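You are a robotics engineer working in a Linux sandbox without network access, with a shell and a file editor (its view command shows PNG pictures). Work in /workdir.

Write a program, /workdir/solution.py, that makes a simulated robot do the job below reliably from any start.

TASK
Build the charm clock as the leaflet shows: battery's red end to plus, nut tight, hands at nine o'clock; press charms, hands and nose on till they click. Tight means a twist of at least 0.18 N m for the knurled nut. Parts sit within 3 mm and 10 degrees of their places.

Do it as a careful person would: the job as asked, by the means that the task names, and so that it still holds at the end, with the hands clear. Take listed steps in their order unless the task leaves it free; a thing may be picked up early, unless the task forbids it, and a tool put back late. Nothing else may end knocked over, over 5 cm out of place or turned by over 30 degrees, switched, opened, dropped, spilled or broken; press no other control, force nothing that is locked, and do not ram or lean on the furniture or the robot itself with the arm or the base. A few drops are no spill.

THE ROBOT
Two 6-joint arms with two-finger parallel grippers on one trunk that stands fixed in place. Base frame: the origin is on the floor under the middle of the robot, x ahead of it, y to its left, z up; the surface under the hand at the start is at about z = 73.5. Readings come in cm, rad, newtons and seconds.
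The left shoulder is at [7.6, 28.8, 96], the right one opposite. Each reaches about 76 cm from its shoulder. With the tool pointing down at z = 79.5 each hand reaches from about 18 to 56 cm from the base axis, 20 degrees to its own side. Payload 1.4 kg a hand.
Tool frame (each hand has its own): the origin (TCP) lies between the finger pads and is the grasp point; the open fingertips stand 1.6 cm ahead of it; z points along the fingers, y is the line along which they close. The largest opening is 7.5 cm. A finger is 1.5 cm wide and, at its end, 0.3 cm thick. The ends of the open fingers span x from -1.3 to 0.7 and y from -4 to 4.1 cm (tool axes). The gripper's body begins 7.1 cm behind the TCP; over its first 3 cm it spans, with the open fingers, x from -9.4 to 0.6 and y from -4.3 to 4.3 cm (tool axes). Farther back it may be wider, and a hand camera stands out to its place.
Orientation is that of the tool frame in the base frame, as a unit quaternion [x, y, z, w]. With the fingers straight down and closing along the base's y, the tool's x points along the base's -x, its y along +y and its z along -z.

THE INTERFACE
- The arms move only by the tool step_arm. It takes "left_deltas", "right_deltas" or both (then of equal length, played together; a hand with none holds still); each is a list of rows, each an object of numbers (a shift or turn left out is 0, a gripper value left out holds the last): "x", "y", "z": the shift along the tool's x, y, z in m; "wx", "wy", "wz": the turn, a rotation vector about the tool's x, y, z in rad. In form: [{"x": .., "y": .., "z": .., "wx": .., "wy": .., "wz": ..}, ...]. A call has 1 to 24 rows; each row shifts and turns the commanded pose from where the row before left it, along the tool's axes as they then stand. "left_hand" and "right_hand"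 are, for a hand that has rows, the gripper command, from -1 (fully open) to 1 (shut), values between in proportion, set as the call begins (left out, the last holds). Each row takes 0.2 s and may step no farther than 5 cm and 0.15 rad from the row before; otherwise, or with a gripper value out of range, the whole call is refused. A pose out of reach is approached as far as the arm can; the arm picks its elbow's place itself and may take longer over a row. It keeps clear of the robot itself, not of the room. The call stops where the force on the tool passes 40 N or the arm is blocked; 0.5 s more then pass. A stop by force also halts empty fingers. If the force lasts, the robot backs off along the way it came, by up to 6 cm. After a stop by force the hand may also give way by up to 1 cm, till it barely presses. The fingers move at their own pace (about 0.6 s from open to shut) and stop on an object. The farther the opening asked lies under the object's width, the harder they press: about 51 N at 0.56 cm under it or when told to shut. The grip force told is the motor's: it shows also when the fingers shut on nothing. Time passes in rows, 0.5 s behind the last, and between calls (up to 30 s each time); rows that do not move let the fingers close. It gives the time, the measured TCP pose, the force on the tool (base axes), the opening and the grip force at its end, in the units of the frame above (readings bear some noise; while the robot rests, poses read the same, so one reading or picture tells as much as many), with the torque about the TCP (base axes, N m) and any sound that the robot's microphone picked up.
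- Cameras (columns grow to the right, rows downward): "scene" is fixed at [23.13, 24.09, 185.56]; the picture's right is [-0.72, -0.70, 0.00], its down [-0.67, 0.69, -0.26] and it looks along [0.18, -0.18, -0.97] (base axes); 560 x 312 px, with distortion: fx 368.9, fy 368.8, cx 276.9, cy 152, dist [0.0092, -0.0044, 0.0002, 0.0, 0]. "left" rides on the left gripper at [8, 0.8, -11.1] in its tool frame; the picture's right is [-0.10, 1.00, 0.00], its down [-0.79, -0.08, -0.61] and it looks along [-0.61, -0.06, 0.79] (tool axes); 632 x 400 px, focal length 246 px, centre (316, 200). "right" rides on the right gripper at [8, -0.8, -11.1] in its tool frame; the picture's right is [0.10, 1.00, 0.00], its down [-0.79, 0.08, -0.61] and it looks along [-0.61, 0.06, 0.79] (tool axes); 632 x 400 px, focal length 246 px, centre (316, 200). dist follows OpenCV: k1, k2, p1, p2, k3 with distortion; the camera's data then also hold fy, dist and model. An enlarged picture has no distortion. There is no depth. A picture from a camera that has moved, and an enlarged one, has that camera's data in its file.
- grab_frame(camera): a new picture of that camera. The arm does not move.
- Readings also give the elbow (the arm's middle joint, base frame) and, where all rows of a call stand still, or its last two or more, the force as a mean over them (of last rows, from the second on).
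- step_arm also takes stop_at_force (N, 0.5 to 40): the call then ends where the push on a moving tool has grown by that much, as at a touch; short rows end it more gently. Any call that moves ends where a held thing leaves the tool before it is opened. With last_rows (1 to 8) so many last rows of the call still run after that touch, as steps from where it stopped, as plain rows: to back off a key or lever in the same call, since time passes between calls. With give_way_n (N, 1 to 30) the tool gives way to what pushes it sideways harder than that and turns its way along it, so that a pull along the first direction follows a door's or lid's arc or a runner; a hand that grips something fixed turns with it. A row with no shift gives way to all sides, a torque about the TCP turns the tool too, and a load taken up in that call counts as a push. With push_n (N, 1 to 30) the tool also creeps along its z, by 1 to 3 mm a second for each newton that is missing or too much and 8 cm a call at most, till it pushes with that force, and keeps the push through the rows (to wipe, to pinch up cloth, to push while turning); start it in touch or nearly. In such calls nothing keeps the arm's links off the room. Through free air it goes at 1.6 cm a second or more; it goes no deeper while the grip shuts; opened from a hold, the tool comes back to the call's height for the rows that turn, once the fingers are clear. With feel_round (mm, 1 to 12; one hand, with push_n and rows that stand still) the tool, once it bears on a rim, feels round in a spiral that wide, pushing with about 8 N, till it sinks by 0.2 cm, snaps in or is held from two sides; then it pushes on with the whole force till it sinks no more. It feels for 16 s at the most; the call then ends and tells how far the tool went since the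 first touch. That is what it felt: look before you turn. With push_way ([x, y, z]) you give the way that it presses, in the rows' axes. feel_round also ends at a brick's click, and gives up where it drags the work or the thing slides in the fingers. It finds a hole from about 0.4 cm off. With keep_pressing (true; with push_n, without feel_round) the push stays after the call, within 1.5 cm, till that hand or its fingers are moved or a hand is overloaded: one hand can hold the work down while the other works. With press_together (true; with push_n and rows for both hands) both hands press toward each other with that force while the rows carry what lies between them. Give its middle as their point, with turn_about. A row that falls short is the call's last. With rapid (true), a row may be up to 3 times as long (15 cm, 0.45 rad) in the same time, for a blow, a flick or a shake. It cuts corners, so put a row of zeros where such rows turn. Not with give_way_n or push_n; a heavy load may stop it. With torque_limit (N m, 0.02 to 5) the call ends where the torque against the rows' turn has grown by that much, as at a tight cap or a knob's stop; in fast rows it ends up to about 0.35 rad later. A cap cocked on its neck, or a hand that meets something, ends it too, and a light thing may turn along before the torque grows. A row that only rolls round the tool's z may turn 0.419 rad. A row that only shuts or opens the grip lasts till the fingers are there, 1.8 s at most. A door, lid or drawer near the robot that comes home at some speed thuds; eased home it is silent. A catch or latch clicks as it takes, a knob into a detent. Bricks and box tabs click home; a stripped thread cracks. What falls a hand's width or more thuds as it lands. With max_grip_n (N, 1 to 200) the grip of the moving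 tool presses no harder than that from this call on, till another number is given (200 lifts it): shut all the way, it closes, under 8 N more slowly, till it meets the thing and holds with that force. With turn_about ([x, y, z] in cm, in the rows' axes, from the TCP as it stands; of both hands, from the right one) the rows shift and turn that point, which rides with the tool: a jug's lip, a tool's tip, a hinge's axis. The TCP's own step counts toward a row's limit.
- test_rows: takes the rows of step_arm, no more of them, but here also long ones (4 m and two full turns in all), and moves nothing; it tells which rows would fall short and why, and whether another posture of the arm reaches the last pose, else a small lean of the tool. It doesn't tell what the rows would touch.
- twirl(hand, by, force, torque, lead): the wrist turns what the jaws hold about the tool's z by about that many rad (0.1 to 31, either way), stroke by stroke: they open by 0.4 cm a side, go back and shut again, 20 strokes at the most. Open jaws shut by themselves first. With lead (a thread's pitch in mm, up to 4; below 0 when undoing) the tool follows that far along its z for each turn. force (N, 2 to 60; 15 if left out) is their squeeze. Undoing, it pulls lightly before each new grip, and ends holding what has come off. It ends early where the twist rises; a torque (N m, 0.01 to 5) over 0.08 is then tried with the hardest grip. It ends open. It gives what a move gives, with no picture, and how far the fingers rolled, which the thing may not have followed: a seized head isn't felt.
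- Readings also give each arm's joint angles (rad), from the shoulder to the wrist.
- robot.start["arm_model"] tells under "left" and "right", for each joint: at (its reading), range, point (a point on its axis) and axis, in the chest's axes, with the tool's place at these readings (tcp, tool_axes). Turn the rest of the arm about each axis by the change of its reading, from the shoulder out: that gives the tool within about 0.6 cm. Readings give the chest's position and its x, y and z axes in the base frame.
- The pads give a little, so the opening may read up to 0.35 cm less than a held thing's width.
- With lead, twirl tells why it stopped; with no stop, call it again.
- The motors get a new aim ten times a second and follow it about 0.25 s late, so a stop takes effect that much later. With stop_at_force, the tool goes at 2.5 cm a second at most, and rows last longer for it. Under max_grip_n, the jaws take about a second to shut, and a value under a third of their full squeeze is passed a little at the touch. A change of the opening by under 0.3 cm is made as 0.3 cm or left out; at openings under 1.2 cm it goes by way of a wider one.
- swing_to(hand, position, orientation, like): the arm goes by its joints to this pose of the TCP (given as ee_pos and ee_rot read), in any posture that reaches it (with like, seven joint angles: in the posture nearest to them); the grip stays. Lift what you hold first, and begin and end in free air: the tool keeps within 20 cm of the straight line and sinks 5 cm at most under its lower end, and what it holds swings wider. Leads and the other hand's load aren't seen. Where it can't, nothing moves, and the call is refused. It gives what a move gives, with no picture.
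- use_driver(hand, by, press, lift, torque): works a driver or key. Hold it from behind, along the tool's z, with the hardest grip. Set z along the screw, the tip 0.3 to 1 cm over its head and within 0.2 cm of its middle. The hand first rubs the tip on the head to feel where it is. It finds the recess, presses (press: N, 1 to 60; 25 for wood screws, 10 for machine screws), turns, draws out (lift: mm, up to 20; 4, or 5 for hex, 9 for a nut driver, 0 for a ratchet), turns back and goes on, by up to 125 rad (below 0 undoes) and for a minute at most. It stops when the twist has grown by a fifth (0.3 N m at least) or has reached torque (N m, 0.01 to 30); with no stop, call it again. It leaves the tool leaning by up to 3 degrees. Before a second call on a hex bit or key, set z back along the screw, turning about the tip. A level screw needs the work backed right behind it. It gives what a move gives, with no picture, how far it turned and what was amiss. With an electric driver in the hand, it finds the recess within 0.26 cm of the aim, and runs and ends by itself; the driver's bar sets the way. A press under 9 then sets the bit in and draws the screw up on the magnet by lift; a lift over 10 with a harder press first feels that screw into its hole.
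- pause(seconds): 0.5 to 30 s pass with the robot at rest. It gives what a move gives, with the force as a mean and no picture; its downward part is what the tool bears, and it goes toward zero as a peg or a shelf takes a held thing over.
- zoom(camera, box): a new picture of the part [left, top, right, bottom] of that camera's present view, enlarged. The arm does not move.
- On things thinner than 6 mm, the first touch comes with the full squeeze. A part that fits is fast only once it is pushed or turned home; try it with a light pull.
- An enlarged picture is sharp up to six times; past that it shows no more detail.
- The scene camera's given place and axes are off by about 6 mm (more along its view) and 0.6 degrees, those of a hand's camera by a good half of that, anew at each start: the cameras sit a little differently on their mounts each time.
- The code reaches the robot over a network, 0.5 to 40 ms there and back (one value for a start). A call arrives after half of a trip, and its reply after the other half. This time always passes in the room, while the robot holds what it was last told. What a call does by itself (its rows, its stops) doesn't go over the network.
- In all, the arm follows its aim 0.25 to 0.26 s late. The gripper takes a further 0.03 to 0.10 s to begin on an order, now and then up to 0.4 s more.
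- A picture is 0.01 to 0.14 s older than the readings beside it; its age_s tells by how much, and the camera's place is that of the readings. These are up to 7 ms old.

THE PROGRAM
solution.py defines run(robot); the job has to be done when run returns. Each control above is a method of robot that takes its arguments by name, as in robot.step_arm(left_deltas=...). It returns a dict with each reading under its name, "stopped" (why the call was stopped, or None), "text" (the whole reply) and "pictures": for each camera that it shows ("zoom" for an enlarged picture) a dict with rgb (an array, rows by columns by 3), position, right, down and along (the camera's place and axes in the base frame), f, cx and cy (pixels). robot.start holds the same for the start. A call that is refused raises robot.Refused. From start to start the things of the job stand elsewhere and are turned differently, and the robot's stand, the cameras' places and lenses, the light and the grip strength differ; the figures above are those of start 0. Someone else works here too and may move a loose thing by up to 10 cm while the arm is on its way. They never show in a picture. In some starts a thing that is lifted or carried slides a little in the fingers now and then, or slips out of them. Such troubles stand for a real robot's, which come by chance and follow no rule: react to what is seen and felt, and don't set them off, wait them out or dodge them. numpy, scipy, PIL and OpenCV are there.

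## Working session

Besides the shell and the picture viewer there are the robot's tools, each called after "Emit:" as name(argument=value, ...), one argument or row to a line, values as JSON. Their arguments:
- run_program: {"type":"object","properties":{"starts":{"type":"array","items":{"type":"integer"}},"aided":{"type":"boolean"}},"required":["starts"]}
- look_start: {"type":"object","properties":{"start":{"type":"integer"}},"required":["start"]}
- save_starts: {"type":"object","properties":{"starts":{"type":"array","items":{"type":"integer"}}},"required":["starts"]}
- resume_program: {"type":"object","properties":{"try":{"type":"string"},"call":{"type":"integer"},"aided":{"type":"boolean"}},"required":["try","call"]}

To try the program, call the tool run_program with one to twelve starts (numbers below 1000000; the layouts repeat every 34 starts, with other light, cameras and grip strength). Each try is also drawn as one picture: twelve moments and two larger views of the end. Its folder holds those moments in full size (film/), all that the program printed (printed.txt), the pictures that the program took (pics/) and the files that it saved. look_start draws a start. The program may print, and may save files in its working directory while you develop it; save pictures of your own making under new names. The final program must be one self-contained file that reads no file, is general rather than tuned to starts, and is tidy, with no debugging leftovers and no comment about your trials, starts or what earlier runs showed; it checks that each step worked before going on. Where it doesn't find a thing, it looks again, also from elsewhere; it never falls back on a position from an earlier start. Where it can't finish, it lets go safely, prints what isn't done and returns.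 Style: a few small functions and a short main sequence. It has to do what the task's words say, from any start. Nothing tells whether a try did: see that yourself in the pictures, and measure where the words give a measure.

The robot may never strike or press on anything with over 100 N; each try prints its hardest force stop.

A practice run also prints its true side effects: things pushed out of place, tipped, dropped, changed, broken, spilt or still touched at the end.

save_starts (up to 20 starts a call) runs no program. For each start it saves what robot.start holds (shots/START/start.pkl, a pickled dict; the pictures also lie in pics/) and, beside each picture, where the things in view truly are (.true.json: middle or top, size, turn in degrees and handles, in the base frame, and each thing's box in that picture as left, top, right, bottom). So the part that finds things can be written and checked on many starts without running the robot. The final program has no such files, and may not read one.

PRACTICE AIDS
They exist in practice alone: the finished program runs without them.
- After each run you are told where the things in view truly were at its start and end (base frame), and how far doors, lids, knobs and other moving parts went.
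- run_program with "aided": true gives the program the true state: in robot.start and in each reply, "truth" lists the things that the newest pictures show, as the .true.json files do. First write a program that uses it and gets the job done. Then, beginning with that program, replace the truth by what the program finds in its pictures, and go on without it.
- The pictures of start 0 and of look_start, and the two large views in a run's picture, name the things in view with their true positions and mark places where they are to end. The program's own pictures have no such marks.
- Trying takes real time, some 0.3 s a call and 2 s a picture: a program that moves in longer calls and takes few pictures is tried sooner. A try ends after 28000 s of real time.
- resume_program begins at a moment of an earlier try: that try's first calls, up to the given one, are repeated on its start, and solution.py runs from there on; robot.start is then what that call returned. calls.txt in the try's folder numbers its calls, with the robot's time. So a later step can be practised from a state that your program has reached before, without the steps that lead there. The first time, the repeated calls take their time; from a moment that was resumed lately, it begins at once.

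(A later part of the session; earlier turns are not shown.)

```bash
cd /workdir; cat src/c_vision.py
```

```text
# ---------------------------------------------------------------- vision

LYING, LEANING = (0.3, 0.3, 0.4, 0.01, 0.01, 0.15), (0.5, 0.5, 0.8, 0.15, 0.15, 0.15)


def tone(rgb):
    """Colour as logarithms, with brightness counting little, so that light and shade matter less."""
    rgb = np.asarray(rgb, np.float32)
    logs = np.log(np.maximum(rgb, 0.2 * rgb.max(-1, keepdims=True)) + 6)
    return logs - 0.7 * logs.mean(-1, keepdims=True)


def shaded(colour, beside):
    """The colour of a side face, which is darker and mirrors what lies beside it."""
    beside = np.asarray(beside, float)
    return np.asarray(colour) * 0.5 * (beside / beside.mean(-1, keepdims=True)) ** 0.8


def glaring(colour, share=0.4):
    return (1 - share) * np.asarray(colour) + share * np.array(WHITE)


class Picture:
    def __init__(self, rgb, focal, centre, camera, fingers=()):
        self.rgb, self.focal, self.centre, self.camera = rgb, focal, np.asarray(centre, float), camera
        self.fingers = list(fingers)
        self.size = np.array(rgb.shape[1::-1])
        self.smooth = cv2.GaussianBlur(rgb.astype(np.float32), (0, 0), 0.7)
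        self.tone = tone(self.smooth)

    def project(self, points):
        local = (np.asarray(points) - self.camera[:3, 3]) @ self.camera[:3, :3]
        return self.centre + self.focal * local[..., :2] / np.maximum(local[..., 2:], 0.3)

    def on_plane(self, pixels, z):
        rays = np.insert((pixels - self.centre) / self.focal, 2, 1, axis=-1) @ self.camera[:3, :3].T
        return self.camera[:3, 3] + rays * (z - self.camera[2, 3]) / np.minimum(rays[..., 2:], -1e-3)

    def scale(self, point):
        """Pixels for a centimetre at this point."""
        return self.focal / max((point - self.camera[:3, 3]) @ self.camera[:3, 2], 0.3)

    def paint(self, layers):
        """A map of the layer on top at each pixel, and the outlines of the traced pieces."""
        labels, outlines = np.full(self.size[::-1], -1, np.int16), []
        for index, layer in enumerate(layers):
            for piece in layer.pieces:
                pixels = self.project(piece)
                if (pixels.max(0) > 0).all() and (pixels.min(0) < self.size).all():
                    hull = cv2.convexHull(pixels.astype(np.float32), returnPoints=False)[:, 0]
                    cv2.fillConvexPoly(labels, np.round((pixels[hull] - 0.5) * 16).astype(np.int32), index, shift=4)
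                    if layer.traced:
                        outlines.append((index, piece[hull], pixels[hull]))
        return labels, outlines


def camera_pose(data):
    pose = shift(*data['position'])
    pose[:3, :3] = Rotation.from_matrix(np.c_[data['right'], data['down'], data['along']]).as_matrix()
    return pose


def outline_samples(picture, layers, own):
    """Points on the visible outlines of the layers in the range own, with normals and the colours on both sides."""
    labels, outlines = picture.paint(layers)
    rows = [np.zeros((0, 6))]
    for index, corners, pixels in outlines:
        if index in own:
            sides = np.roll(pixels, -1, 0) - pixels
            lengths = norm(sides, axis=1) + 1e-9
            ends = np.cumsum(lengths)
            marks = np.arange(2, ends[-1], 4)
            i = np.searchsorted(ends, marks)
            share = ((ends[i] - marks) / lengths[i])[:, None]
            rows.append(np.c_[corners[i] * share + np.roll(corners, -1, 0)[i] * (1 - share),
                              sides[i, ::-1] * [1, -1] / lengths[i, None], np.full(len(i), index)])
    rows = np.vstack(rows)
    pixels = picture.project(rows[:, :3])
    inside = ((pixels > 4) & (pixels < picture.size - 4)).all(1)
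    rows, pixels = rows[inside], pixels[inside]
    inner, outer = (labels[tuple((pixels + step * rows[:, 3:5]).astype(int).T[::-1])] for step in (-1.3, 1.6))
    colours = np.array([layer.colour for layer in layers] + [MAT], float)
    seen = (inner == rows[:, 5]) & (outer < inner) & (colours[inner] != colours[outer]).any(1)
    return rows[seen, :3], rows[seen, 3:5], colours[inner[seen]], colours[outer[seen]]


def find_edges(picture, pixels, normals, inner, outer, reach):
    """Along each normal: where the colour changes from inner to outer, and how well it does."""
    steps = np.arange(-reach - 2, reach + 2.01, 0.5)
    path = pixels[:, None] + steps[:, None] * normals[:, None] - 0.5
    across = normals[:, None, ::-1] * [-1.2, 1.2]

    def sample(image):
        return sum(cv2.remap(image, (path + k * across).astype(np.float32), None, cv2.INTER_LINEAR,
                             borderMode=cv2.BORDER_REPLICATE) for k in (-1, 0, 1)) / 3

    tones, scores = sample(picture.tone), []
    change = tones[:, :-8] - tones[:, 8:]
    for colour in (inner, shaded(inner, outer), glaring(inner)):
        wanted = (tone(colour) - tone(outer))[:, None]
        size = norm(wanted, axis=2) + 1e-6
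        along = (change * wanted).sum(2) / size
        aside = np.sqrt(np.maximum((change ** 2).sum(2) - along ** 2, 0))
        scores.append((np.minimum(along, 1.2 * size + 0.2 * along) - 0.7 * aside) / size)
    score = np.max(scores, 0)
    row, best = np.arange(len(pixels)), np.argmax(score * (1 - 0.3 * (steps[4:-4] / reach) ** 2), 1)
    ramp = sample(picture.smooth)[row[:, None], best[:, None] + np.arange(9)]
    span = (ramp[:, 0] - ramp[:, 8])[:, None]
    share = np.clip(((ramp - ramp[:, 8:]) * span).sum(2) / ((span ** 2).sum(2) + 1e-6), -0.2, 1.2)
    offset = steps[best] + 0.5 * (share.sum(1) - 0.5)
    return pixels + offset[:, None] * normals, np.clip((score[row, best] - 0.15) / 0.3, 0, 1)


def refine(picture, model, prior, spread, reach=0.3, behind=(), before=None, start=None):
    """Fits a model's outlines to the picture. Returns its pose and the share of the outline that was found."""
    behind, before = list(behind), picture.fingers if before is None else list(before)
    own = range(len(behind), len(behind) + len(model))
    stiffness = 1 / np.square(spread)
    six = np.zeros(6) if start is None else untwist(inv(prior) @ start)
    widest = np.clip(reach * picture.scale(prior[:3, 3]), 4, 40)
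    for pixel_reach in np.geomspace(widest, 3, int(2 + widest ** 0.5)).round():
        pose = prior @ twist(six)
        points, normals, inner, outer = outline_samples(picture, behind + moved(model, pose) + before, own)
        if len(points) < 12:
            return pose, 0.0
        edges, trust = find_edges(picture, picture.project(points), normals, inner, outer, pixel_reach)
        points = carry(inv(pose), points)

        def misfit(values):
            return ((picture.project(carry(prior @ twist(values), points)) - edges) * normals).sum(1)

        for tolerance in np.maximum(0.6, pixel_reach / 3 * 0.75 ** np.arange(4)):
            error = misfit(six)
            slope = np.stack([(misfit(six + 1e-4 * unit) - error) / 1e-4 for unit in np.eye(6)], 1)
            weight = trust / (1 + (error / tolerance) ** 2) ** 2 / (3 * tolerance) ** 2
            six = six - np.linalg.solve(slope.T @ (slope * weight[:, None]) + np.diag(stiffness),
                                        slope.T @ (weight * error) + stiffness * six)
    return prior @ twist(six), float(np.mean(trust * (abs(misfit(six)) < 1.5)))


def against_mat(picture):
    """The picture with the mat's light and shade evened out, a mask of the bare mat, and one of the open view."""
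    grid = np.dstack(np.meshgrid(*(np.arange(n) + 0.5 for n in picture.size)))
    places = picture.on_plane(grid, TABLE)
    fingers = (picture.paint(picture.fingers)[0] >= 0).astype(np.uint8)
    view = cv2.dilate(fingers, np.ones((5, 5), np.uint8)) == 0
    hue = picture.tone - picture.tone.mean(2, keepdims=True)
    mat_hue = tone(MAT) - tone(MAT).mean()
    mat = view & (norm(hue - mat_hue, axis=2) < 0.2) & (hue[..., 1] - hue[..., 0] > 0) & (hue[..., 1] > 0.03)
    mat &= (abs(places[..., 0] - 48) < 34) & (abs(places[..., 1]) < 65)
    if mat.sum() < 500:
        return picture.smooth, mat, view
    local = np.median(picture.smooth[mat], axis=0) * np.ones_like(picture.smooth)
    scale = picture.scale(np.median(places[mat], axis=0))
    for blur in (8, 3, 1.5):
        even = picture.smooth / local * MAT
        if blur < 8:
            mat = view & (norm(tone(even) - tone(MAT), axis=2) < 0.15)
        small = cv2.resize(np.dstack([picture.smooth, np.ones(mat.shape)]) * mat[..., None], None, fx=0.125, fy=0.125,
                           interpolation=cv2.INTER_AREA)
        sums = cv2.resize(cv2.GaussianBlur(small, (0, 0), blur * scale / 8), tuple(map(int, picture.size)))
        local = (sums[..., :3] + 0.02 * local) / (sums[..., 3:] + 0.02)
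    even = (picture.smooth / local * MAT).astype(np.float32)
    return even, view & (norm(tone(even) - tone(MAT), axis=2) < 0.17), view


def erased(picture, even, layers):
    """The evened picture with bare mat wherever it shows what these layers lead one to expect."""
    labels, tones, result = picture.paint(layers)[0], tone(even), even.copy()
    for index in np.unique(labels[labels >= 0]):
        near = cv2.dilate((labels == index).astype(np.uint8), np.ones((7, 7), np.uint8)) > 0
        near[near] = unlike(tones[near], layers[index].colour) < 0.3
        result[near] = MAT
    return result


def match(picture, even, view, name, place, slack, yaws=None):
    """Slides and turns a coloured drawing of the part over the picture. Returns the likeliest poses, with scores."""
    model, symmetry = KINDS[name].model, KINDS[name].symmetry
    points = points_of(model)
    middle = (points.min(0) + points.max(0)) / 2
    radius = norm(points - middle, axis=1).max()
    place = np.r_[place[:2], place[2] + middle[2]]
    pixels = picture.project(place + prism(oval(radius), -middle[2], middle[2]))
    zoom = min(1.0, (34 + 3 * radius) / np.ptp(pixels, axis=0).max())
    pad = int(slack * picture.scale(place) * zoom) + 1
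    corner, size = pixels.min(0) - 4 / zoom, np.ceil(np.ptp(pixels, axis=0) * zoom).astype(int) + 9
    warp = np.c_[np.eye(2) * zoom, pad - (corner - 0.5) * zoom - 0.5]
    patch, valid = (cv2.warpAffine(cv2.GaussianBlur(image, (0, 0), 0.3 / zoom), warp, tuple(map(int, size + 2 * pad)))
                    for image in (even, view.astype(np.float32)))
    tones = tone(patch)
    from_mat = norm(tones - tone(MAT), axis=2)
    gains = []
    for layer in model:
        off = unlike(tones, layer.colour)
        gains.append(((from_mat - off) / (from_mat + off + 0.05) * (valid > 0.9)).astype(np.float32))
    clutter = (np.clip(from_mat / 0.2 - 0.6, 0, 1) * (valid > 0.9)).astype(np.float32)
    canvas = Picture(np.zeros((*size[::-1], 3)), picture.focal * zoom, (picture.centre - corner) * zoom, picture.camera)
    found = []
    for yaw in np.radians(np.arange(0, 360 / symmetry, 15 if symmetry > 5 else 10)) if yaws is None else yaws:
        pose = flat(*place, yaw) @ shift(*-middle)
        labels = canvas.paint(moved(model, pose))[0]
        body = (labels >= 0).astype(np.float32)
        fringe = cv2.dilate(body, np.ones((7, 7), np.uint8)) - cv2.dilate(body, np.ones((3, 3), np.uint8))
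        total = sum(cv2.matchTemplate(gain, (labels == index).astype(np.float32), cv2.TM_CCORR) for index, gain in enumerate(gains))
        _, score, _, at = cv2.minMaxLoc((total - 0.5 * cv2.matchTemplate(clutter, fringe, cv2.TM_CCORR)) / (body.sum() + 1))
        moved_to = picture.on_plane(picture.project(place) + (np.array(at) - pad) / zoom, place[2])
        found.append(Thing(name, shift(*(moved_to - place)) @ pose, likeness=score))
    scores = np.array([thing.score for thing in found])
    peaks = (scores >= ndimage.maximum_filter1d(scores, 5, mode='wrap')) & (scores > scores.max() - 0.1)
    return [found[index] for index in np.argsort(-scores) if peaks[index]][:4]


def unlike(tones, colour):
    """How far tones are from a colour in light, in shade, overexposed or in glare."""
    looks = [colour, shaded(colour, MAT), np.multiply(colour, 0.6), np.minimum(glaring(colour, 0.25), [190, 205, 195]),
             *(glaring(colour, share) for share in (0.12, 0.25, 0.4, 0.65, 1))]
    return (norm(tones[..., None, :] - tone(looks), axis=-1) + [0, 0.03, 0.03, 0.06, 0.02, 0.04, 0.05, 0.09, 0.12]).min(-1)


def blobs(picture, even, mat, view):
    """Patches that stand out from the mat: the place on the table, the area in cm2 and the tones of each."""
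    solid = cv2.morphologyEx((view & ~mat).astype(np.uint8), cv2.MORPH_OPEN, np.ones((2, 2), np.uint8))
    count, labels, stats, centres = cv2.connectedComponentsWithStats(solid)
    for index in range(1, count):
        place = picture.on_plane(centres[index] + 0.5, TABLE + 0.5) - [0, 0, 0.5]
        if stats[index, 4] > 25 and 12 < place[0] < 82 and abs(place[1]) < 68:
            yield place, stats[index, 4] / picture.scale(place) ** 2, tone(even[labels == index])


def identify(picture, even, view, name, place, slack, spread, reach, yaws=None, behind=()):
    """The best fit of a kind of thing near a place."""
    best = Thing(name, shift(*place))
    for guess in match(picture, even, view, name, place, slack, yaws):
        nearby = yaw_of(guess.pose) + np.radians([-5, 0, 5])
        guess = match(picture, even, view, name, np.r_[guess.middle[:2], place[2]], 0.3 * slack + 0.2, nearby)[0]
        if guess.likeness > 0.05:
            fit = Thing(name, *refine(picture, guess.model, guess.pose, spread, reach, behind), guess.likeness)
            best = max(best, fit, key=lambda thing: thing.score)
    return best


def in_view(picture, view, thing):
    """Whether a thing lies inside the picture and mostly clear of the fingers."""
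    pixels = picture.project(points_of(thing.layers))
    return ndimage.map_coordinates(view.astype(float), pixels.T[::-1], order=0).mean() > 0.9


def spot(picture, names):
    """The small parts that lie on the mat in this picture."""
    even, mat, view = against_mat(picture)
    found = []
    for place, area, tones in blobs(picture, even, mat, view):
        if 1.0 < area < 30:
            fits = [identify(picture, even, view, name, place, 0.8 if area < 12 else 2.5, LYING, 0.2)
                    for name in names if np.mean(unlike(tones, KINDS[name].model[0].colour) < 0.3) > 0.25]
            for thing in sorted(fits, key=lambda fit: -fit.score):
                if thing.share > 0.5 and thing.score > 0.8 and in_view(picture, view, thing) and not any(map(thing.overlaps, found)):
                    found.append(thing)
    return found
```

```bash
cd /workdir; cat src/d_arm.py src/e_calibrate.py
```

```text
# ---------------------------------------------------------------- the arms

SHOULDERS = {'left': shift(6, 30, 96), 'right': shift(6, -30, 96)}
UPPER_ARM, FOREARM, FOREARM_BEND, WRIST = 26.4, np.hypot(24.5, 6), np.arctan2(6, 24.5), 7.4
FLANGE = turn(1, np.pi) @ shift(4.4, 0, 16.63)
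LOWEST = np.array([-2.0, -1.5, FOREARM_BEND + 0.15, -1.5, -1.45, -2.0])
HIGHEST = np.array([2.0, 2.0, 2.9, 1.5, 1.45, 2.0])
FRICTION_LAG, LOADED_LAG = np.array([7, 4, 6, 6, 6.5, 6]) / 1000, np.array([0, 9, 0, 0, 0, 0]) / 1000
BACKLASH = np.array([2.7, 0, 0, 0, 1, 0.5]) / 1000
STIFFNESS = np.array([80, 80, 80, 10, 10, 10]) * 100
WIDE_OPEN, FINGERTIP, PAD = 7.5, 1.6, np.array([-0.05, 0, 1.25])
HOVER, CRUISE = 4.0, TABLE + 11


def forward(shoulder, joints):
    """The tool's pose(s) for six joint angles."""
    q = np.moveaxis(joints, -1, 0)
    return (shoulder @ turn(2, q[0]) @ shift(2) @ turn(1, q[1]) @ shift(z=UPPER_ARM) @ turn(1, q[2])
            @ shift(-6, 0, 24.5) @ turn(1, q[3]) @ shift(z=WRIST) @ turn(1, -np.pi) @ turn(0, q[4]) @ turn(2, q[5]) @ FLANGE)


def inverse(shoulder, pose, least_bend=0.0):
    """The joint angles for the tool's pose(s). Where that is too far, the arm stretches toward it."""
    wrist = inv(shoulder) @ pose @ inv(FLANGE)
    swing = np.arctan2(wrist[..., 1, 3], wrist[..., 0, 3])
    m = turn(2, -swing) @ wrist
    dip = np.pi + np.arctan2(m[..., 0, 2], m[..., 2, 2])
    out, up = m[..., 0, 3] - 2 - WRIST * np.sin(dip), m[..., 2, 3] - WRIST * np.cos(dip)
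    cosine = (out ** 2 + up ** 2 - UPPER_ARM ** 2 - FOREARM ** 2) / (2 * UPPER_ARM * FOREARM)
    bend = np.arccos(np.clip(cosine, -1, np.cos(least_bend)))
    lift = np.arctan2(out, up) - np.arctan2(FOREARM * np.sin(bend), UPPER_ARM + FOREARM * np.cos(bend))
    return np.stack([swing, lift, bend + FOREARM_BEND, dip - lift - bend - FOREARM_BEND,
                     np.arcsin(np.clip(-m[..., 1, 2], -1, 1)), np.arctan2(m[..., 1, 0], m[..., 1, 1])], -1)


def pointing(heading, pitch):
    """The tool's turn: fingers down, leaning forward by pitch, the camera looking along heading."""
    return turn(2, heading) @ turn(1, np.pi - np.asarray(pitch))


def hand_points(opening):
    """Points on the fingers, the gripper's body and its camera, in the tool frame."""
    points = [block(7.2, 10.2, -2.2, 2.2, -12.4), block(7.2, 8.7, -2.2, 2.2, -10.2), block(-9.4, 1, -5, 5, -7.1)]
    for z in (1.6, 1.4, 1.0, 0.5, 0, -1, -2, -3, -4, -5.2):
        back, front, thick = (np.interp(-z, -FINGER[:, 0], column) for column in FINGER.T[1:])
        points += [[(x, side * (opening / 2 + y), z) for x in np.linspace(back, front, 5) for y in (0, thick) for side in (-1, 1)]]
    return np.vstack(points)


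def as_rows(poses):
    steps = [untwist(inv(a) @ b) * [0.01, 0.01, 0.01, 1, 1, 1] for a, b in zip(poses, poses[1:])]
    return [dict(zip(('x', 'y', 'z', 'wx', 'wy', 'wz'), map(float, step))) for step in steps]


class Arm:
    """One arm with its camera. Its joints and poses are the true ones: the readings, corrected by the calibration."""

    def __init__(self, robot, side):
        self.robot, self.side, self.shoulder = robot, side, SHOULDERS[side]
        self.offsets, self.sag, self.reading = np.zeros(6), np.zeros(2), None
        self.lag = self.load = np.zeros(6)
        self.clicked = False
        self.note(robot.start)
        data = robot.start['pictures'][side]
        self.given_lens = self.lens = inv(self.pose) @ camera_pose(data)
        self.focal, self.centre, self.size = data['f'], (data['cx'], data['cy']), np.array(data['rgb'].shape[1::-1])

    def note(self, reply):
        pose = shift(*reply[self.side + '_ee_pos'])
        pose[:3, :3] = Rotation.from_quat(reply[self.side + '_ee_rot']).as_matrix()
        motors = inverse(SHOULDERS[self.side], pose)
        self.reading = motors if self.reading is None else np.clip(self.reading, motors - BACKLASH, motors + BACKLASH)
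        self.opening, self.torque, self.reply = reply[self.side + '_width'], reply[self.side + '_wrist_torque'][2], reply
        self.clicked |= any(sound in str(reply.get('heard')) for sound in ('snap', 'click'))

    def errors(self, joints):
        """What the true joint angles have more than the readings."""
        errors = np.zeros_like(joints) + self.offsets
        errors[..., 1] += self.sag[0] * (np.sin(joints[..., 1]) - 0.5)
        errors[..., 3] += self.sag[1] * np.sin(joints[..., 1:4].sum(-1))
        return errors

    @property
    def joints(self):
        return self.reading + self.errors(self.reading)

    @property
    def pose(self):
        return forward(self.shoulder, self.joints)

    def margin(self, poses):
        """How far (rad) the joints stay from their limits at the pose(s); below 0 it is out of reach."""
        joints = inverse(self.shoulder, poses)
        reading = joints - self.errors(joints)
        return np.minimum(np.minimum(reading, joints) - LOWEST, HIGHEST - reading).min(-1)

    def send(self, rows, opening=None, **options):
        if opening is not None:
            options[self.side + '_hand'] = float(np.clip(1 - 2 * opening / WIDE_OPEN, -1, 1))
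        self.note(self.robot.step_arm(**{self.side + '_deltas': rows}, **options))
        if self.reply['stopped'] or 'now the measured' in self.reply['text']:
            self.lag = self.load = np.zeros(6)
        log('step', self, rows=rows, options=options)  # DBG
        return self.reply['stopped']

    def give(self, joints, push):
        """How far the aims must lie past these angles for the soft joints to press the fingers straight down."""
        steps = forward(self.shoulder, joints + 1e-4 * np.eye(6)) - forward(self.shoulder, joints)
        return -push * (steps @ np.r_[PAD, 1])[:, 2] / 1e-4 / STIFFNESS

    def follow(self, path, push=None, stride=4.0, rest=1, least=1, **options):
        """Goes through a list of joint angles. The last aim leads by as much as friction will hold each joint back.

        With push (N, 0 too) the hand expects to bear on something, and presses down with that force.
        """
        path = np.vstack([self.reading, np.clip(path - self.errors(np.array(path)), LOWEST, HIGHEST)])
        last = path[-1] - path[-2]
        way, far = np.sign(last), abs(last) > 0.015
        friction = FRICTION_LAG + LOADED_LAG * abs(np.sin(path[-1, 1]))
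        slack = friction - self.lag * way
        loads = [self.load] + [self.give(joints, push or 0) for joints in path[1:]]
        aims = path + self.lag + loads
        aims[-1] += way * np.where(far, slack, np.maximum(slack, 0.001) * np.clip(abs(last) / 0.002, 0, 1) ** 2)
        rows = []
        for a, b in zip(aims, aims[1:]):
            poses = forward(self.shoulder, np.linspace(a, b, 9))
            length = sum(max(norm(six[:3]) / stride, norm(six[3:]) / 0.12) for six in map(untwist, inv(poses[:-1]) @ poses[1:]))
            rows += as_rows(forward(self.shoulder, np.linspace(a, b, max(int(length) + 1, least) + 1)))
        rows += [{'x': 0}] * rest
        for first in range(0, len(rows), 24):
            if self.send(rows[first:first + 24], **options):
                return self.reply['stopped']
        self.load, self.lag = loads[-1], aims[-1] - loads[-1] - self.reading
        if push is None:
            self.lag = np.where(far, friction * way, np.clip(self.lag, -2.5 * friction, 2.5 * friction))
        return None

    def press(self, push):
        """Presses down with a force from where the hand is."""
        self.follow([self.joints], push, stride=0.8, rest=2)

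    def relax(self):
        """Takes back the aims' lead, so that nothing jumps when the fingers move."""
        aims = np.linspace(self.reading + self.lag + self.load, self.reading, 4)
        self.send(as_rows(forward(self.shoulder, aims)))
        self.lag = self.load = np.zeros(6)

    def line(self, pose):
        """Joint angles along the straight way from here to a pose."""
        start = self.pose
        way = untwist(inv(start) @ pose)
        count = int(max(norm(way[:3]) / 2, norm(way[3:]) / 0.1)) + 1
        return [inverse(self.shoulder, start @ twist(way * (k + 1) / count), 0.2) for k in range(count)]

    def go(self, path, **options):
        if path and self.follow(path, **options):
            raise Trouble(f'the {self.side} arm met something: {self.reply["stopped"]}')

    def move(self, pose, **options):
        self.go(self.line(pose), **options)

    def lift(self, height=HOVER):
        self.move(shift(z=height) @ self.pose, least=2, rest=2)

    def come_down(self, pose, **options):
        """Goes to a pose from just above it, so that friction holds the joints back in a known way."""
        self.move(shift(z=1.0) @ pose, least=3, **options)
        self.move(pose, least=4, rest=3)

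    def miss(self, pose):
        """How far the finger pads are from where they would be at that pose."""
        return (self.pose - pose)[:3] @ np.r_[PAD, 1]

    def raised(self, joints, height):
        """The posture nearest to this one in which no part of the hand is below that height."""
        for _ in range(4):
            pose = forward(self.shoulder, joints)
            missing = height - carry(pose, hand_points(WIDE_OPEN))[:, 2].min()
            if missing > 0.05:
                joints = inverse(self.shoulder, shift(z=missing) @ pose, 0.35)
                joints = np.clip(joints - self.offsets, LOWEST, HIGHEST) + self.offsets
        return joints

    def travel(self, pose, **options):
        """Goes up, across above everything on the table, and down to a pose."""
        heights = np.linspace(TABLE, CRUISE, 4)[1:]
        start, goal = self.joints, inverse(self.shoulder, pose, 0.3)
        up, down = ([self.raised(joints, height) for height in heights] for joints in (start, goal))
        across = [self.raised(joints, CRUISE) for joints in np.linspace(up[-1], down[-1], 6)[1:-1]]
        path = [start] + up + across + down[::-1] + [goal]
        self.go([b for a, b in zip(path, path[1:]) if norm(a - b) > 1e-3], rest=2, **options)

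    def park(self):
        outward = np.sign(self.shoulder[1, 3])
        pose = shift(20, 52 * outward, 98) @ pointing(outward, 0)
        if apart(self.pose, pose) > 3:
            self.travel(pose)

    def grip(self, opening, **options):
        self.send([{'x': 0}] * 3, opening, **options)

    def shut(self):
        """Shuts the fingers gently, so that nothing is flicked away, and then squeezes."""
        self.relax()
        self.grip(0, max_grip_n=6)
        self.grip(0, max_grip_n=200)

    def wait(self):
        self.send([{'x': 0}] * 4)

    def look(self, points=None, box=None):
        """A picture, enlarged to take in these points or that box."""
        camera = self.pose @ self.lens
        if points is not None:
            pixels = Picture(np.zeros((8, 8, 3)), self.focal, self.centre, camera).project(points)
            box = np.clip([pixels.min(0), pixels.max(0)], 0, self.size).ravel()
        if box is None:
            data = self.robot.grab_frame(camera=self.side)['pictures'][self.side]
        else:
            half = self.size / 2 * np.clip(np.max(np.subtract(box[2:], box[:2]) / self.size), 1 / 5, 0.99)
            middle = np.clip(np.add(box[2:], box[:2]) / 2, half, self.size - half)
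            data = self.robot.zoom(camera=self.side, box=[*map(float, middle - half), *map(float, middle + half)])['pictures']['zoom']
        log('pic', self, data=data)  # DBG
        return Picture(data['rgb'], data['f'], (data['cx'], data['cy']), camera, moved(finger_model(self.opening), self.pose))


# ---------------------------------------------------------------- calibration

def viewpoints(arm, place, count):
    """Well spread poses from which the hand camera sees a place clear of the fingers."""
    outward = np.arctan2(*(place - arm.shoulder[:3, 3])[1::-1])
    for distances in ((24, 29), (24, 29, 35, 42)):
        grid = np.meshgrid(outward + np.linspace(-1.5, 1.5, 11), np.linspace(-0.3, 0.75, 8), (-0.25, 0, 0.25), distances)
        heading, pitch, roll, distance = (axis.ravel() for axis in grid)
        poses = pointing(heading, pitch) @ turn(0, roll)
        sight = carry(arm.lens, distance[:, None] * [0, -0.3, 0.95])
        poses[:, :3, 3] = place - (poses[:, :3, :3] @ sight[..., None])[..., 0]
        hand = carry(poses, hand_points(WIDE_OPEN))
        poses = poses[(arm.margin(poses) > 0.08) & (hand[..., 2].min(1) > CRUISE + 1) & (hand[..., 0].min(1) > 20)]
        if len(poses) > 35:
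            break
    joints, chosen = inverse(arm.shoulder, poses) * [1, 1, 1, 1.5, 1.5, 0.7], [arm.joints]
    for _ in range(min(count, len(poses))):
        index = norm(joints[:, None] - chosen, axis=2).min(1).argmax() if len(chosen) > 1 else norm(joints - joints.mean(0), axis=1).argmin()
        chosen.append(joints[index])
        yield poses[index]


def around(thing, margin):
    """Points that enclose a thing with a margin."""
    points = points_of(thing.model)
    low, high = points.min(0), points.max(0)
    return carry(thing.pose, prism(oval(*(high - low)[:2] / 2 + margin, *(high + low)[:2] / 2), low[2], high[2]))


def find_large(picture, name, yaws=None, level=0.0):
    """The base or the dial in a picture whose camera pose may be some degrees off."""
    even, mat, view = against_mat(picture)
    fits = [identify(picture, even, view, name, place + [0, 0, level], 5, (3, 3, 3, 0.1, 0.1, 0.2), 1.2, yaws)
            for place, area, _ in blobs(picture, even, mat, view) if 120 < area < 900]
    log_text('large', name, [round(thing.share, 2) for thing in fits])  # DBG
    return max((thing for thing in fits if thing.share > 0.72), key=lambda thing: thing.score, default=None)


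# What is calibrated, as usual value and spread: joint offsets, sag, the shoulder's mount, the camera's mount.
USUAL = np.r_[np.zeros(6), 0.009, 0.01, 0, 0, -0.5, 0, -0.01, np.zeros(6)]
SPREAD = np.r_[0.01, 0.015, 0.015, 0.07, 0.04, 0.04, 0.005, 0.005, 3, 3, 0.6, 0.008, 0.008, [0.3] * 3, [0.006] * 3]


def adjust(arm, sightings, base, first):
    """Fits an arm's errors to its sightings of the base and of its own fingers. The first arm also places the base."""
    readings, bases, fingers = map(np.array, zip(*sightings))
    start, ahead = base.pose, np.array([0, 0.7, 1.3, 1.14, 0, 0])

    def misfit(values):
        own = USUAL + SPREAD * values[3:]
        arm.offsets, arm.sag, arm.lens = own[:6], own[6:8], twist(own[13:]) @ arm.given_lens
        arm.shoulder = SHOULDERS[arm.side] @ twist(np.r_[own[8:13], 0])
        base.pose = flat(*start[:2, 3] + values[:2] * first, TABLE, yaw_of(start) + values[2] * first)
        seen = inv(base.pose) @ forward(arm.shoulder, readings + arm.errors(readings)) @ arm.lens @ bases
        return np.r_[np.ravel(untwist(seen) / [0.07, 0.07, 0.06, 0.003, 0.003, 0.003]),
                     np.ravel(untwist(arm.lens @ fingers) / [0.08, 0.04, 0.08, 0.02, 0.02, 0.01]),
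                     (forward(arm.shoulder, ahead + arm.errors(ahead)) - forward(SHOULDERS[arm.side], ahead))[:2, 3] / 0.8,
                     values[:3] / 10, values[3:]]

    fit = least_squares(misfit, np.zeros(3 + len(USUAL)))
    fit = least_squares(misfit, fit.x, loss='soft_l1', f_scale=2)
    misfit(fit.x)
    log_text('cal', len(sightings), np.sqrt(np.mean(fit.fun[:-24] ** 2)), base.pose[:2, 3], np.degrees(arm.offsets), fit.x[9:])  # DBG


def calibrate(arm, base, first):
    """Calibrates an arm from several views of the base."""
    sightings = []
    for pose in viewpoints(arm, base.pose[:3, 3], 14):
        arm.travel(pose)
        arm.grip(WIDE_OPEN)
        tag('cal')  # DBG
        picture = arm.look(np.vstack([around(base, 1.5 if len(sightings) > 1 else 5), carry(arm.pose, block(0, 0, -4.5, 4.5, -1, 2))]))
        if len(sightings) > 1:
            seen = Thing('base', *refine(picture, base.model, base.pose, (1, 1, 1, 0.04, 0.04, 0.04), 1.2))
        else:
            seen = find_large(picture, 'base', yaw_of(base.pose) + np.array([-0.1, 0, 0.1]))
        fingers, share = refine(picture, finger_model(arm.opening), arm.pose, [0.3] * 3 + [0.006] * 3, 0.6, before=[])
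        log_text('seen', seen and seen.share, share)  # DBG
        if seen and seen.share > 0.68 and share > 0.4:
            sightings.append((arm.reading, *inv(picture.camera) @ [seen.pose, fingers]))
            adjust(arm, sightings, base, first)
        if len(sightings) == 8:
            break
    if len(sightings) < 4:
        raise Trouble(f'the {arm.side} arm could not be calibrated')
```

```bash
cd /workdir; cat src/f_bench.py src/g_plan.py
```

```text
# ---------------------------------------------------------------- what lies where

def lookouts(side):
    """Poses from which an arm's camera covers its half of the table, from ever more sides."""
    for y, heading in ((22, 0), (6, -0.5), (38, 0.5)):
        for x, z, pitch in ((42, 97, 0), (29, 98, -0.25), (52, 95, 0.3)):
            yield shift(x, y * side, z) @ pointing(heading * side, pitch)


class Bench:
    """The two arms, and what is known of the things on the table."""

    def __init__(self, robot):
        self.arms = [Arm(robot, 'left'), Arm(robot, 'right')]
        self.base, self.load, self.loose, self.fitted, self.tried = None, None, [], [], []

    def use(self, arm):
        for other in self.arms:
            if other is not arm:
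                other.park()

    def set_up(self):
        """Finds the base, calibrates both arms on it and looks the table over."""
        for arm, side in zip(self.arms, (1, -1)):
            self.use(arm)
            self.base = self.base or self.find_base(arm)
            calibrate(arm, self.base, side == 1)
            for pose in list(lookouts(side))[:3]:
                self.scan(arm, pose, [name for name in KINDS if name != 'base'])

    def find_base(self, arm):
        for pose in lookouts(1):
            arm.travel(pose)
            tag('find')  # DBG
            base = find_large(arm.look(), 'base')
            if base:
                return base
        raise Trouble('the base is not to be seen')

    def scan(self, arm, pose, names):
        self.use(arm)
        arm.travel(pose, opening=WIDE_OPEN)
        tag('tile')  # DBG
        if 'dial' in names and not self.known('dial'):
            self.loose += filter(None, [find_large(arm.look(), 'dial')])
        width, height = arm.size / 2
        for left in (0, width / 2, width):
            self.notice(arm.look(box=[left, 0, left + width, height]), set(names) - {'dial'})

    def notice(self, picture, names):
        for thing in spot(picture, sorted(names)):
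            rivals = [other for other in self.loose if thing.overlaps(other)]
            if all(thing.score > other.score for other in rivals):
                self.loose = [other for other in self.loose if other not in rivals] + [thing]

    def look_around(self, arm, place, name):
        """Looks for a thing that is not where it was: at once from here, then from above that place."""
        self.notice(arm.look(), [name])
        for pose in list(viewpoints(arm, np.r_[place[:2], TABLE], 2)):
            arm.travel(pose, opening=WIDE_OPEN)
            tag('around')  # DBG
            if name == 'dial':
                self.loose += filter(None, [None if self.known(name) else find_large(arm.look(), name)])
            else:
                self.notice(arm.look(place + prism(oval(13), 0)), [name])

    def look_on_clock(self, arm, name):
        """Looks for a thing that may have fallen on the clock."""
        place = next(step.place for step in STEPS if step.name == name)
        level = DIAL_SEAT + DIAL_FACE if self.fitted[1:] else BASE_TOP
        places = np.vstack([prism(oval(7.5, count=9), level), [[0, 0, max(level, DIAL_SEAT)], place[:3, 3]]])
        for pose in list(viewpoints(arm, self.base.pose[:3, 3], 3)):
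            arm.travel(pose, opening=WIDE_OPEN)
            self.locate(arm, reach=1.2)
            tag('onclock')  # DBG
            picture, clock = arm.look(around(self.base, 4)), moved(self.clock(), self.base.pose)
            even, _, view = against_mat(picture)
            even = erased(picture, even, clock)
            fits = [identify(picture, even, view, name, place, 3.5, LEANING, 0.3, behind=clock) for place in carry(self.base.pose, places)]
            fitted = [Thing(thing.name, self.base.pose @ thing.pose) for thing in self.fitted if thing.name == name]
            best = max(fits, key=lambda fit: fit.score * (not any(map(fit.overlaps, fitted + self.known(name)))))
            log_text('on clock', name, best.share, best.likeness, (inv(self.base.pose) @ best.pose)[:3, 3], np.degrees(lean_of(best.pose)))  # DBG
            if best.share > 0.55 and best.score > 0.8:
                return self.loose.append(best)

    def known(self, name):
        return sorted((thing for thing in self.loose if thing.name == name), key=lambda thing: -thing.score)

    def find(self, name):
        """The loose things of a name. If none is known, the arms search the table."""
        for poses in zip(lookouts(1), lookouts(-1)):
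            for arm, pose in zip(self.arms[::-1], poses[::-1]):
                if not self.known(name) and arm.margin(pose) > 0:
                    self.scan(arm, pose, [name])
        if not self.known(name):
            raise Trouble(f'no {name} is to be seen')
        return self.known(name)

    def bears(self, thing):
        """Whether a loose thing lies on the clock."""
        return thing.pose[2, 3] > TABLE + 0.7 and apart(thing.pose, self.base.pose) < 11 + thing.radius

    def surroundings(self, thing):
        """What shows behind a loose thing, and how far it may lie from where it was seen."""
        return (moved(self.clock(), self.base.pose), LEANING) if self.bears(thing) else ((), LYING)

    def confirm(self, arm, thing):
        """Looks at a loose thing from close by and corrects its pose. Tells whether it is still there."""
        tag('hover')  # DBG
        picture, (behind, spread) = arm.look(around(thing, 2)), self.surroundings(thing)
        even, _, view = against_mat(picture)
        place, reach = np.r_[thing.middle[:2], thing.pose[2, 3] if behind else TABLE], 0.6 if behind or thing.radius > 9 else 0.25
        matched = identify(picture, erased(picture, even, behind), view, thing.name, place, 2, spread, reach, behind=behind)
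        refitted = Thing(thing.name, *refine(picture, thing.model, thing.pose, spread, 2 * reach, behind))
        seen = max(matched, refitted, key=lambda fit: fit.share + 0.1 * (fit is matched))
        log_text('hover', thing.name, matched.share, matched.likeness, refitted.share, (seen.middle - thing.middle), np.degrees(wrap(yaw_of(seen.pose) - yaw_of(thing.pose))), 'z', seen.pose[2, 3] - TABLE)  # DBG
        if seen.share < 0.4:
            return False
        thing.pose = min(seen.turns(), key=lambda pose: norm(pose[:3, :3] - thing.pose[:3, :3]))
        return True

    def clock(self):
        """A model of the clock as far as it is built. What may sit a little off its place is not traced."""
        names = [thing.name for thing in self.fitted]
        layers = [] if 'dial' in names else list(self.base.model)
        for thing in self.fitted[names.index('dial') if 'dial' in names else 0:]:
            layers += [layer._replace(traced=layer.traced and thing.name == 'dial') for layer in thing.layers]
        stacked = [points_of(thing.layers)[:, 2].max() for thing in self.fitted if not thing.pose[:2, 3].any()]
        return layers + (shaft_model(max(stacked)) if stacked else [])

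    def locate(self, arm, before=(), reach=0.6):
        """Corrects the clock's pose from where the hand is, as the base may slide. Tells whether it was seen."""
        prior = flat(*self.base.pose[:2, 3], TABLE, yaw_of(self.base.pose))
        for widen in (1, 2.5):
            tag('clock')  # DBG
            picture = arm.look(around(self.base, 1.5))
            pose, share = refine(picture, self.clock(), prior, (0.6, 0.6, 0.25, 0.01, 0.01, 0.06), reach * widen,
                                 before=[*before, *picture.fingers], start=self.base.pose)
            log_text('clock', share, untwist(inv(self.base.pose) @ pose) * [1, 1, 1, 57.3, 57.3, 57.3], 'z', pose[2, 3] - TABLE)  # DBG
            if share > 0.5:
                self.base.pose = pose
                return True
            arm.wait()
        return False

    def find_clock(self, arm):
        """Looks for the clock from high above, wherever it may have got to."""
        mounted = any(thing.name == 'dial' for thing in self.fitted)
        self.use(arm)
        for pose in list(viewpoints(arm, self.base.pose[:3, 3], 4)):
            arm.travel(pose, opening=WIDE_OPEN)
            if self.locate(arm, reach=1.2):
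                return
            seen = find_large(arm.look(), 'dial' if mounted else 'base', level=DIAL_SEAT * mounted)
            if seen:
                self.base.pose = flat(*seen.pose[:2, 3], TABLE, yaw_of(seen.pose))
                if self.locate(arm, reach=1.5):
                    return
        raise Trouble('the clock is not to be seen')

    def relief(self, without, additions=()):
        lying = [layer for thing in self.loose if thing is not without for layer in thing.layers]
        return Relief(moved([*self.clock(), *additions], self.base.pose), lying)


class Relief:
    """A map of how high things stand, and a second one that leaves a wide berth round the clock."""
    CELL, CORNER, SHAPE = 0.2, np.array([0, -80]), (450, 800)
    BEAM_FRONT, BEAM_LOW, BEAM_TOP = 17.2, 78.7, 86.5

    def __init__(self, clock, others):
        clock, others = self.draw(clock), self.draw(others)
        self.heights = cv2.dilate(np.maximum(clock, others), np.ones((3, 3), np.uint8))
        self.berth = cv2.dilate(clock + (clock > TABLE), cv2.getStructuringElement(cv2.MORPH_ELLIPSE, (9, 9)))

    def draw(self, layers):
        heights = np.full(self.SHAPE, TABLE, np.float32)
        for piece in sorted((piece for layer in layers for piece in layer.pieces), key=lambda piece: piece[:, 2].max()):
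            cv2.fillConvexPoly(heights, cv2.convexHull(np.array(self.cells(piece)[::-1]).T.copy()), float(piece[:, 2].max()))
        return heights

    def cells(self, points):
        cells = np.clip(np.round((points[..., :2] - self.CORNER) / self.CELL), 0, np.subtract(self.SHAPE, 1))
        return tuple(np.moveaxis(cells.astype(np.int32), -1, 0))

    def blocked(self, points, heights):
        """For each set of points: the share that lies below a map, or in the beam that carries the arms."""
        beam = (points[..., 0] < self.BEAM_FRONT) & (points[..., 2] > self.BEAM_LOW)
        return (points[..., 2] < np.maximum(heights[self.cells(points)] + 0.1, self.BEAM_TOP * beam)).mean(-1)

    def free_spots(self, radius):
        """Places on the mat, within easy reach, that have nothing standing within that radius."""
        room = ndimage.distance_transform_edt(self.heights <= TABLE) * self.CELL
        places = np.array([(x, y, TABLE) for x in range(24, 54, 2) for y in range(-36, 46, 2)])
        rooms, spots = room[self.cells(places)], []
        for index in np.argsort(-np.minimum(rooms, radius + 3) + 0.01 * norm(places[:, :2] - [32, 5], axis=1)):
            if rooms[index] > radius and all(norm(places[index] - spot) > 7 for spot in spots):
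                spots.append(places[index])
        return spots[:12]


# ---------------------------------------------------------------- choosing a hold

# A hold: the tool's pose in the part's frame, the part's width between the jaws, a cost, and whether it serves for fitting.
Hold = namedtuple('Hold', 'tool width cost exact')
# A move: with which arm and hold to take a thing, where to bring it, and whether that is its place on the clock.
Move = namedtuple('Move', 'cost thing arm hold stop final')
DETOUR, CRAMPED = 1.0, 20


def tool_on(grip, pitch):
    """The tool's pose in a part's frame for a grip."""
    tool = pointing(grip.heading, pitch)
    height = grip.tip - carry(tool, hand_points(0))[:, 2].min()
    return shift(*[grip.x, grip.y] - carry(tool, PAD)[:2], height) @ tool


def holds_on(name, tried=()):
    """All holds on a kind of part. Those near one that was tried before cost more."""
    holds = []
    for pitch in np.radians([*range(-42, 50, 6), 51, 54]):
        for grip in KINDS[name].grips:
            tool = tool_on(grip, pitch)
            repeats = sum(norm((tool - other.tool)[:3, :3]) < 0.5 for other in tried)
            holds.append(Hold(tool, grip.width, grip.cost + 3 * (pitch - 0.05) ** 2 + 0.5 * max(repeats - 1, 0), grip.cost < 3))
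    return holds


def sight_lines(arm, tools):
    """Points between the camera, as it hovers over each of these poses, and the near side of what lies there."""
    near, camera = carry(tools, [[1.3, -1, 1], [1.3, 1, 1]]), carry(tools, [arm.lens[:3, 3]]) + [0, 0, HOVER]
    return np.concatenate([near + share * (camera - near) for share in np.linspace(0.15, 0.9, 12)], axis=1)


def strain(arm, poses, holds, relief, gap):
    """For each pose of a part and each hold: how awkward that is for an arm; infinite where it cannot be done.

    The gap is what the fingers need to open. With a wide one the part is on the table, and the clock must be well away.
    """
    tools = np.reshape(poses, (-1, 1, 4, 4)) @ np.array([hold.tool for hold in holds])
    margin = np.minimum(arm.margin(tools), arm.margin(shift(z=HOVER) @ tools))
    result = np.where(margin > 0.03, 5 * np.maximum(0.25 - margin, 0), np.inf)
    for index, hold in enumerate(holds):
        able = np.flatnonzero(result[:, index] < np.inf)
        if len(able):
            narrow, wide = (carry(tools[able, index], hand_points(hold.width + room)) for room in (gap, gap + 0.8))
            cost = 0.5 * (relief.blocked(wide, relief.heights) > 0)
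            if gap > 0.5:
                share = relief.blocked(wide, relief.berth) + relief.blocked(sight_lines(arm, tools[able, index]), relief.heights)
                cost += CRAMPED * ((share > 0) + 3 * share)
            result[able, index] += np.where(relief.blocked(narrow, relief.heights) > 0, np.inf, cost)
    return result


def best_holds(arm, poses, holds, relief, gap):
    """The cheapest holds for a part in any of its equal poses: cost, hold and pose of each."""
    costs = strain(arm, poses, holds, relief, gap) + [hold.cost for hold in holds]
    return [(costs[:, index].min(), holds[index], poses[costs[:, index].argmin()])
            for index in np.argsort(costs.min(0)) if costs[:, index].min() < np.inf]


def route(bench, thing, goal, direct=True):
    """The cheapest next move toward the goal.

    Where no single hold suits both ends, the thing is first set down on a free spot, turned to suit the next hold.
    """
    relief, room, holds = bench.relief(thing), bench.relief(thing, FINISHED), holds_on(thing.name, bench.tried)
    exact = [hold for hold in holds if hold.exact]
    picks = {arm: best_holds(arm, [thing.pose], holds, relief, 1.0) for arm in bench.arms}
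    fits = {arm: best_holds(arm, Thing(thing.name, goal).turns(), exact, relief, 0.4) for arm in bench.arms}
    moves = [Move(cost + other, thing, arm, hold, pose, True) for arm in bench.arms for cost, hold, _ in picks[arm]
             for other, same, pose in fits[arm] if direct and same is hold]
    stops = [flat(*spot, yaw) for spot in room.free_spots(thing.radius + 1.5) for yaw in np.radians(np.arange(0, 360, 15))]
    if stops and min((move.cost for move in moves), default=np.inf) > DETOUR:
        onward = np.full(len(stops), np.inf)
        for arm in bench.arms:
            if fits[arm]:
                costs, chosen, _ = zip(*fits[arm][:20])
                onward = np.minimum(onward, (strain(arm, stops, chosen, room, 1.0) + costs + [hold.cost for hold in chosen]).min(1))
        for arm in bench.arms:
            if picks[arm]:
                costs, chosen, _ = zip(*picks[arm][:30])
                total = 0.5 * (strain(arm, stops, chosen, relief, 1.0) + costs) + onward[:, None] + DETOUR
                total += 0.005 * np.array([[apart(stop, thing.pose)] for stop in stops])
                stop, index = np.unravel_index(total.argmin(), total.shape)
                moves.append(Move(total.min(), thing, arm, chosen[index], stops[stop], False))
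    return min(moves, key=lambda move: move.cost, default=Move(np.inf, thing, *[None] * 4))


def hemmed_in(bench, thing):
    """Whether the finished clock would keep both hands from a thing, or hide it from their cameras."""
    relief, holds = bench.relief(thing, FINISHED), holds_on(thing.name)
    return all(cost > CRAMPED for arm in bench.arms for cost, _, _ in best_holds(arm, [thing.pose], holds, relief, 1.4))
```

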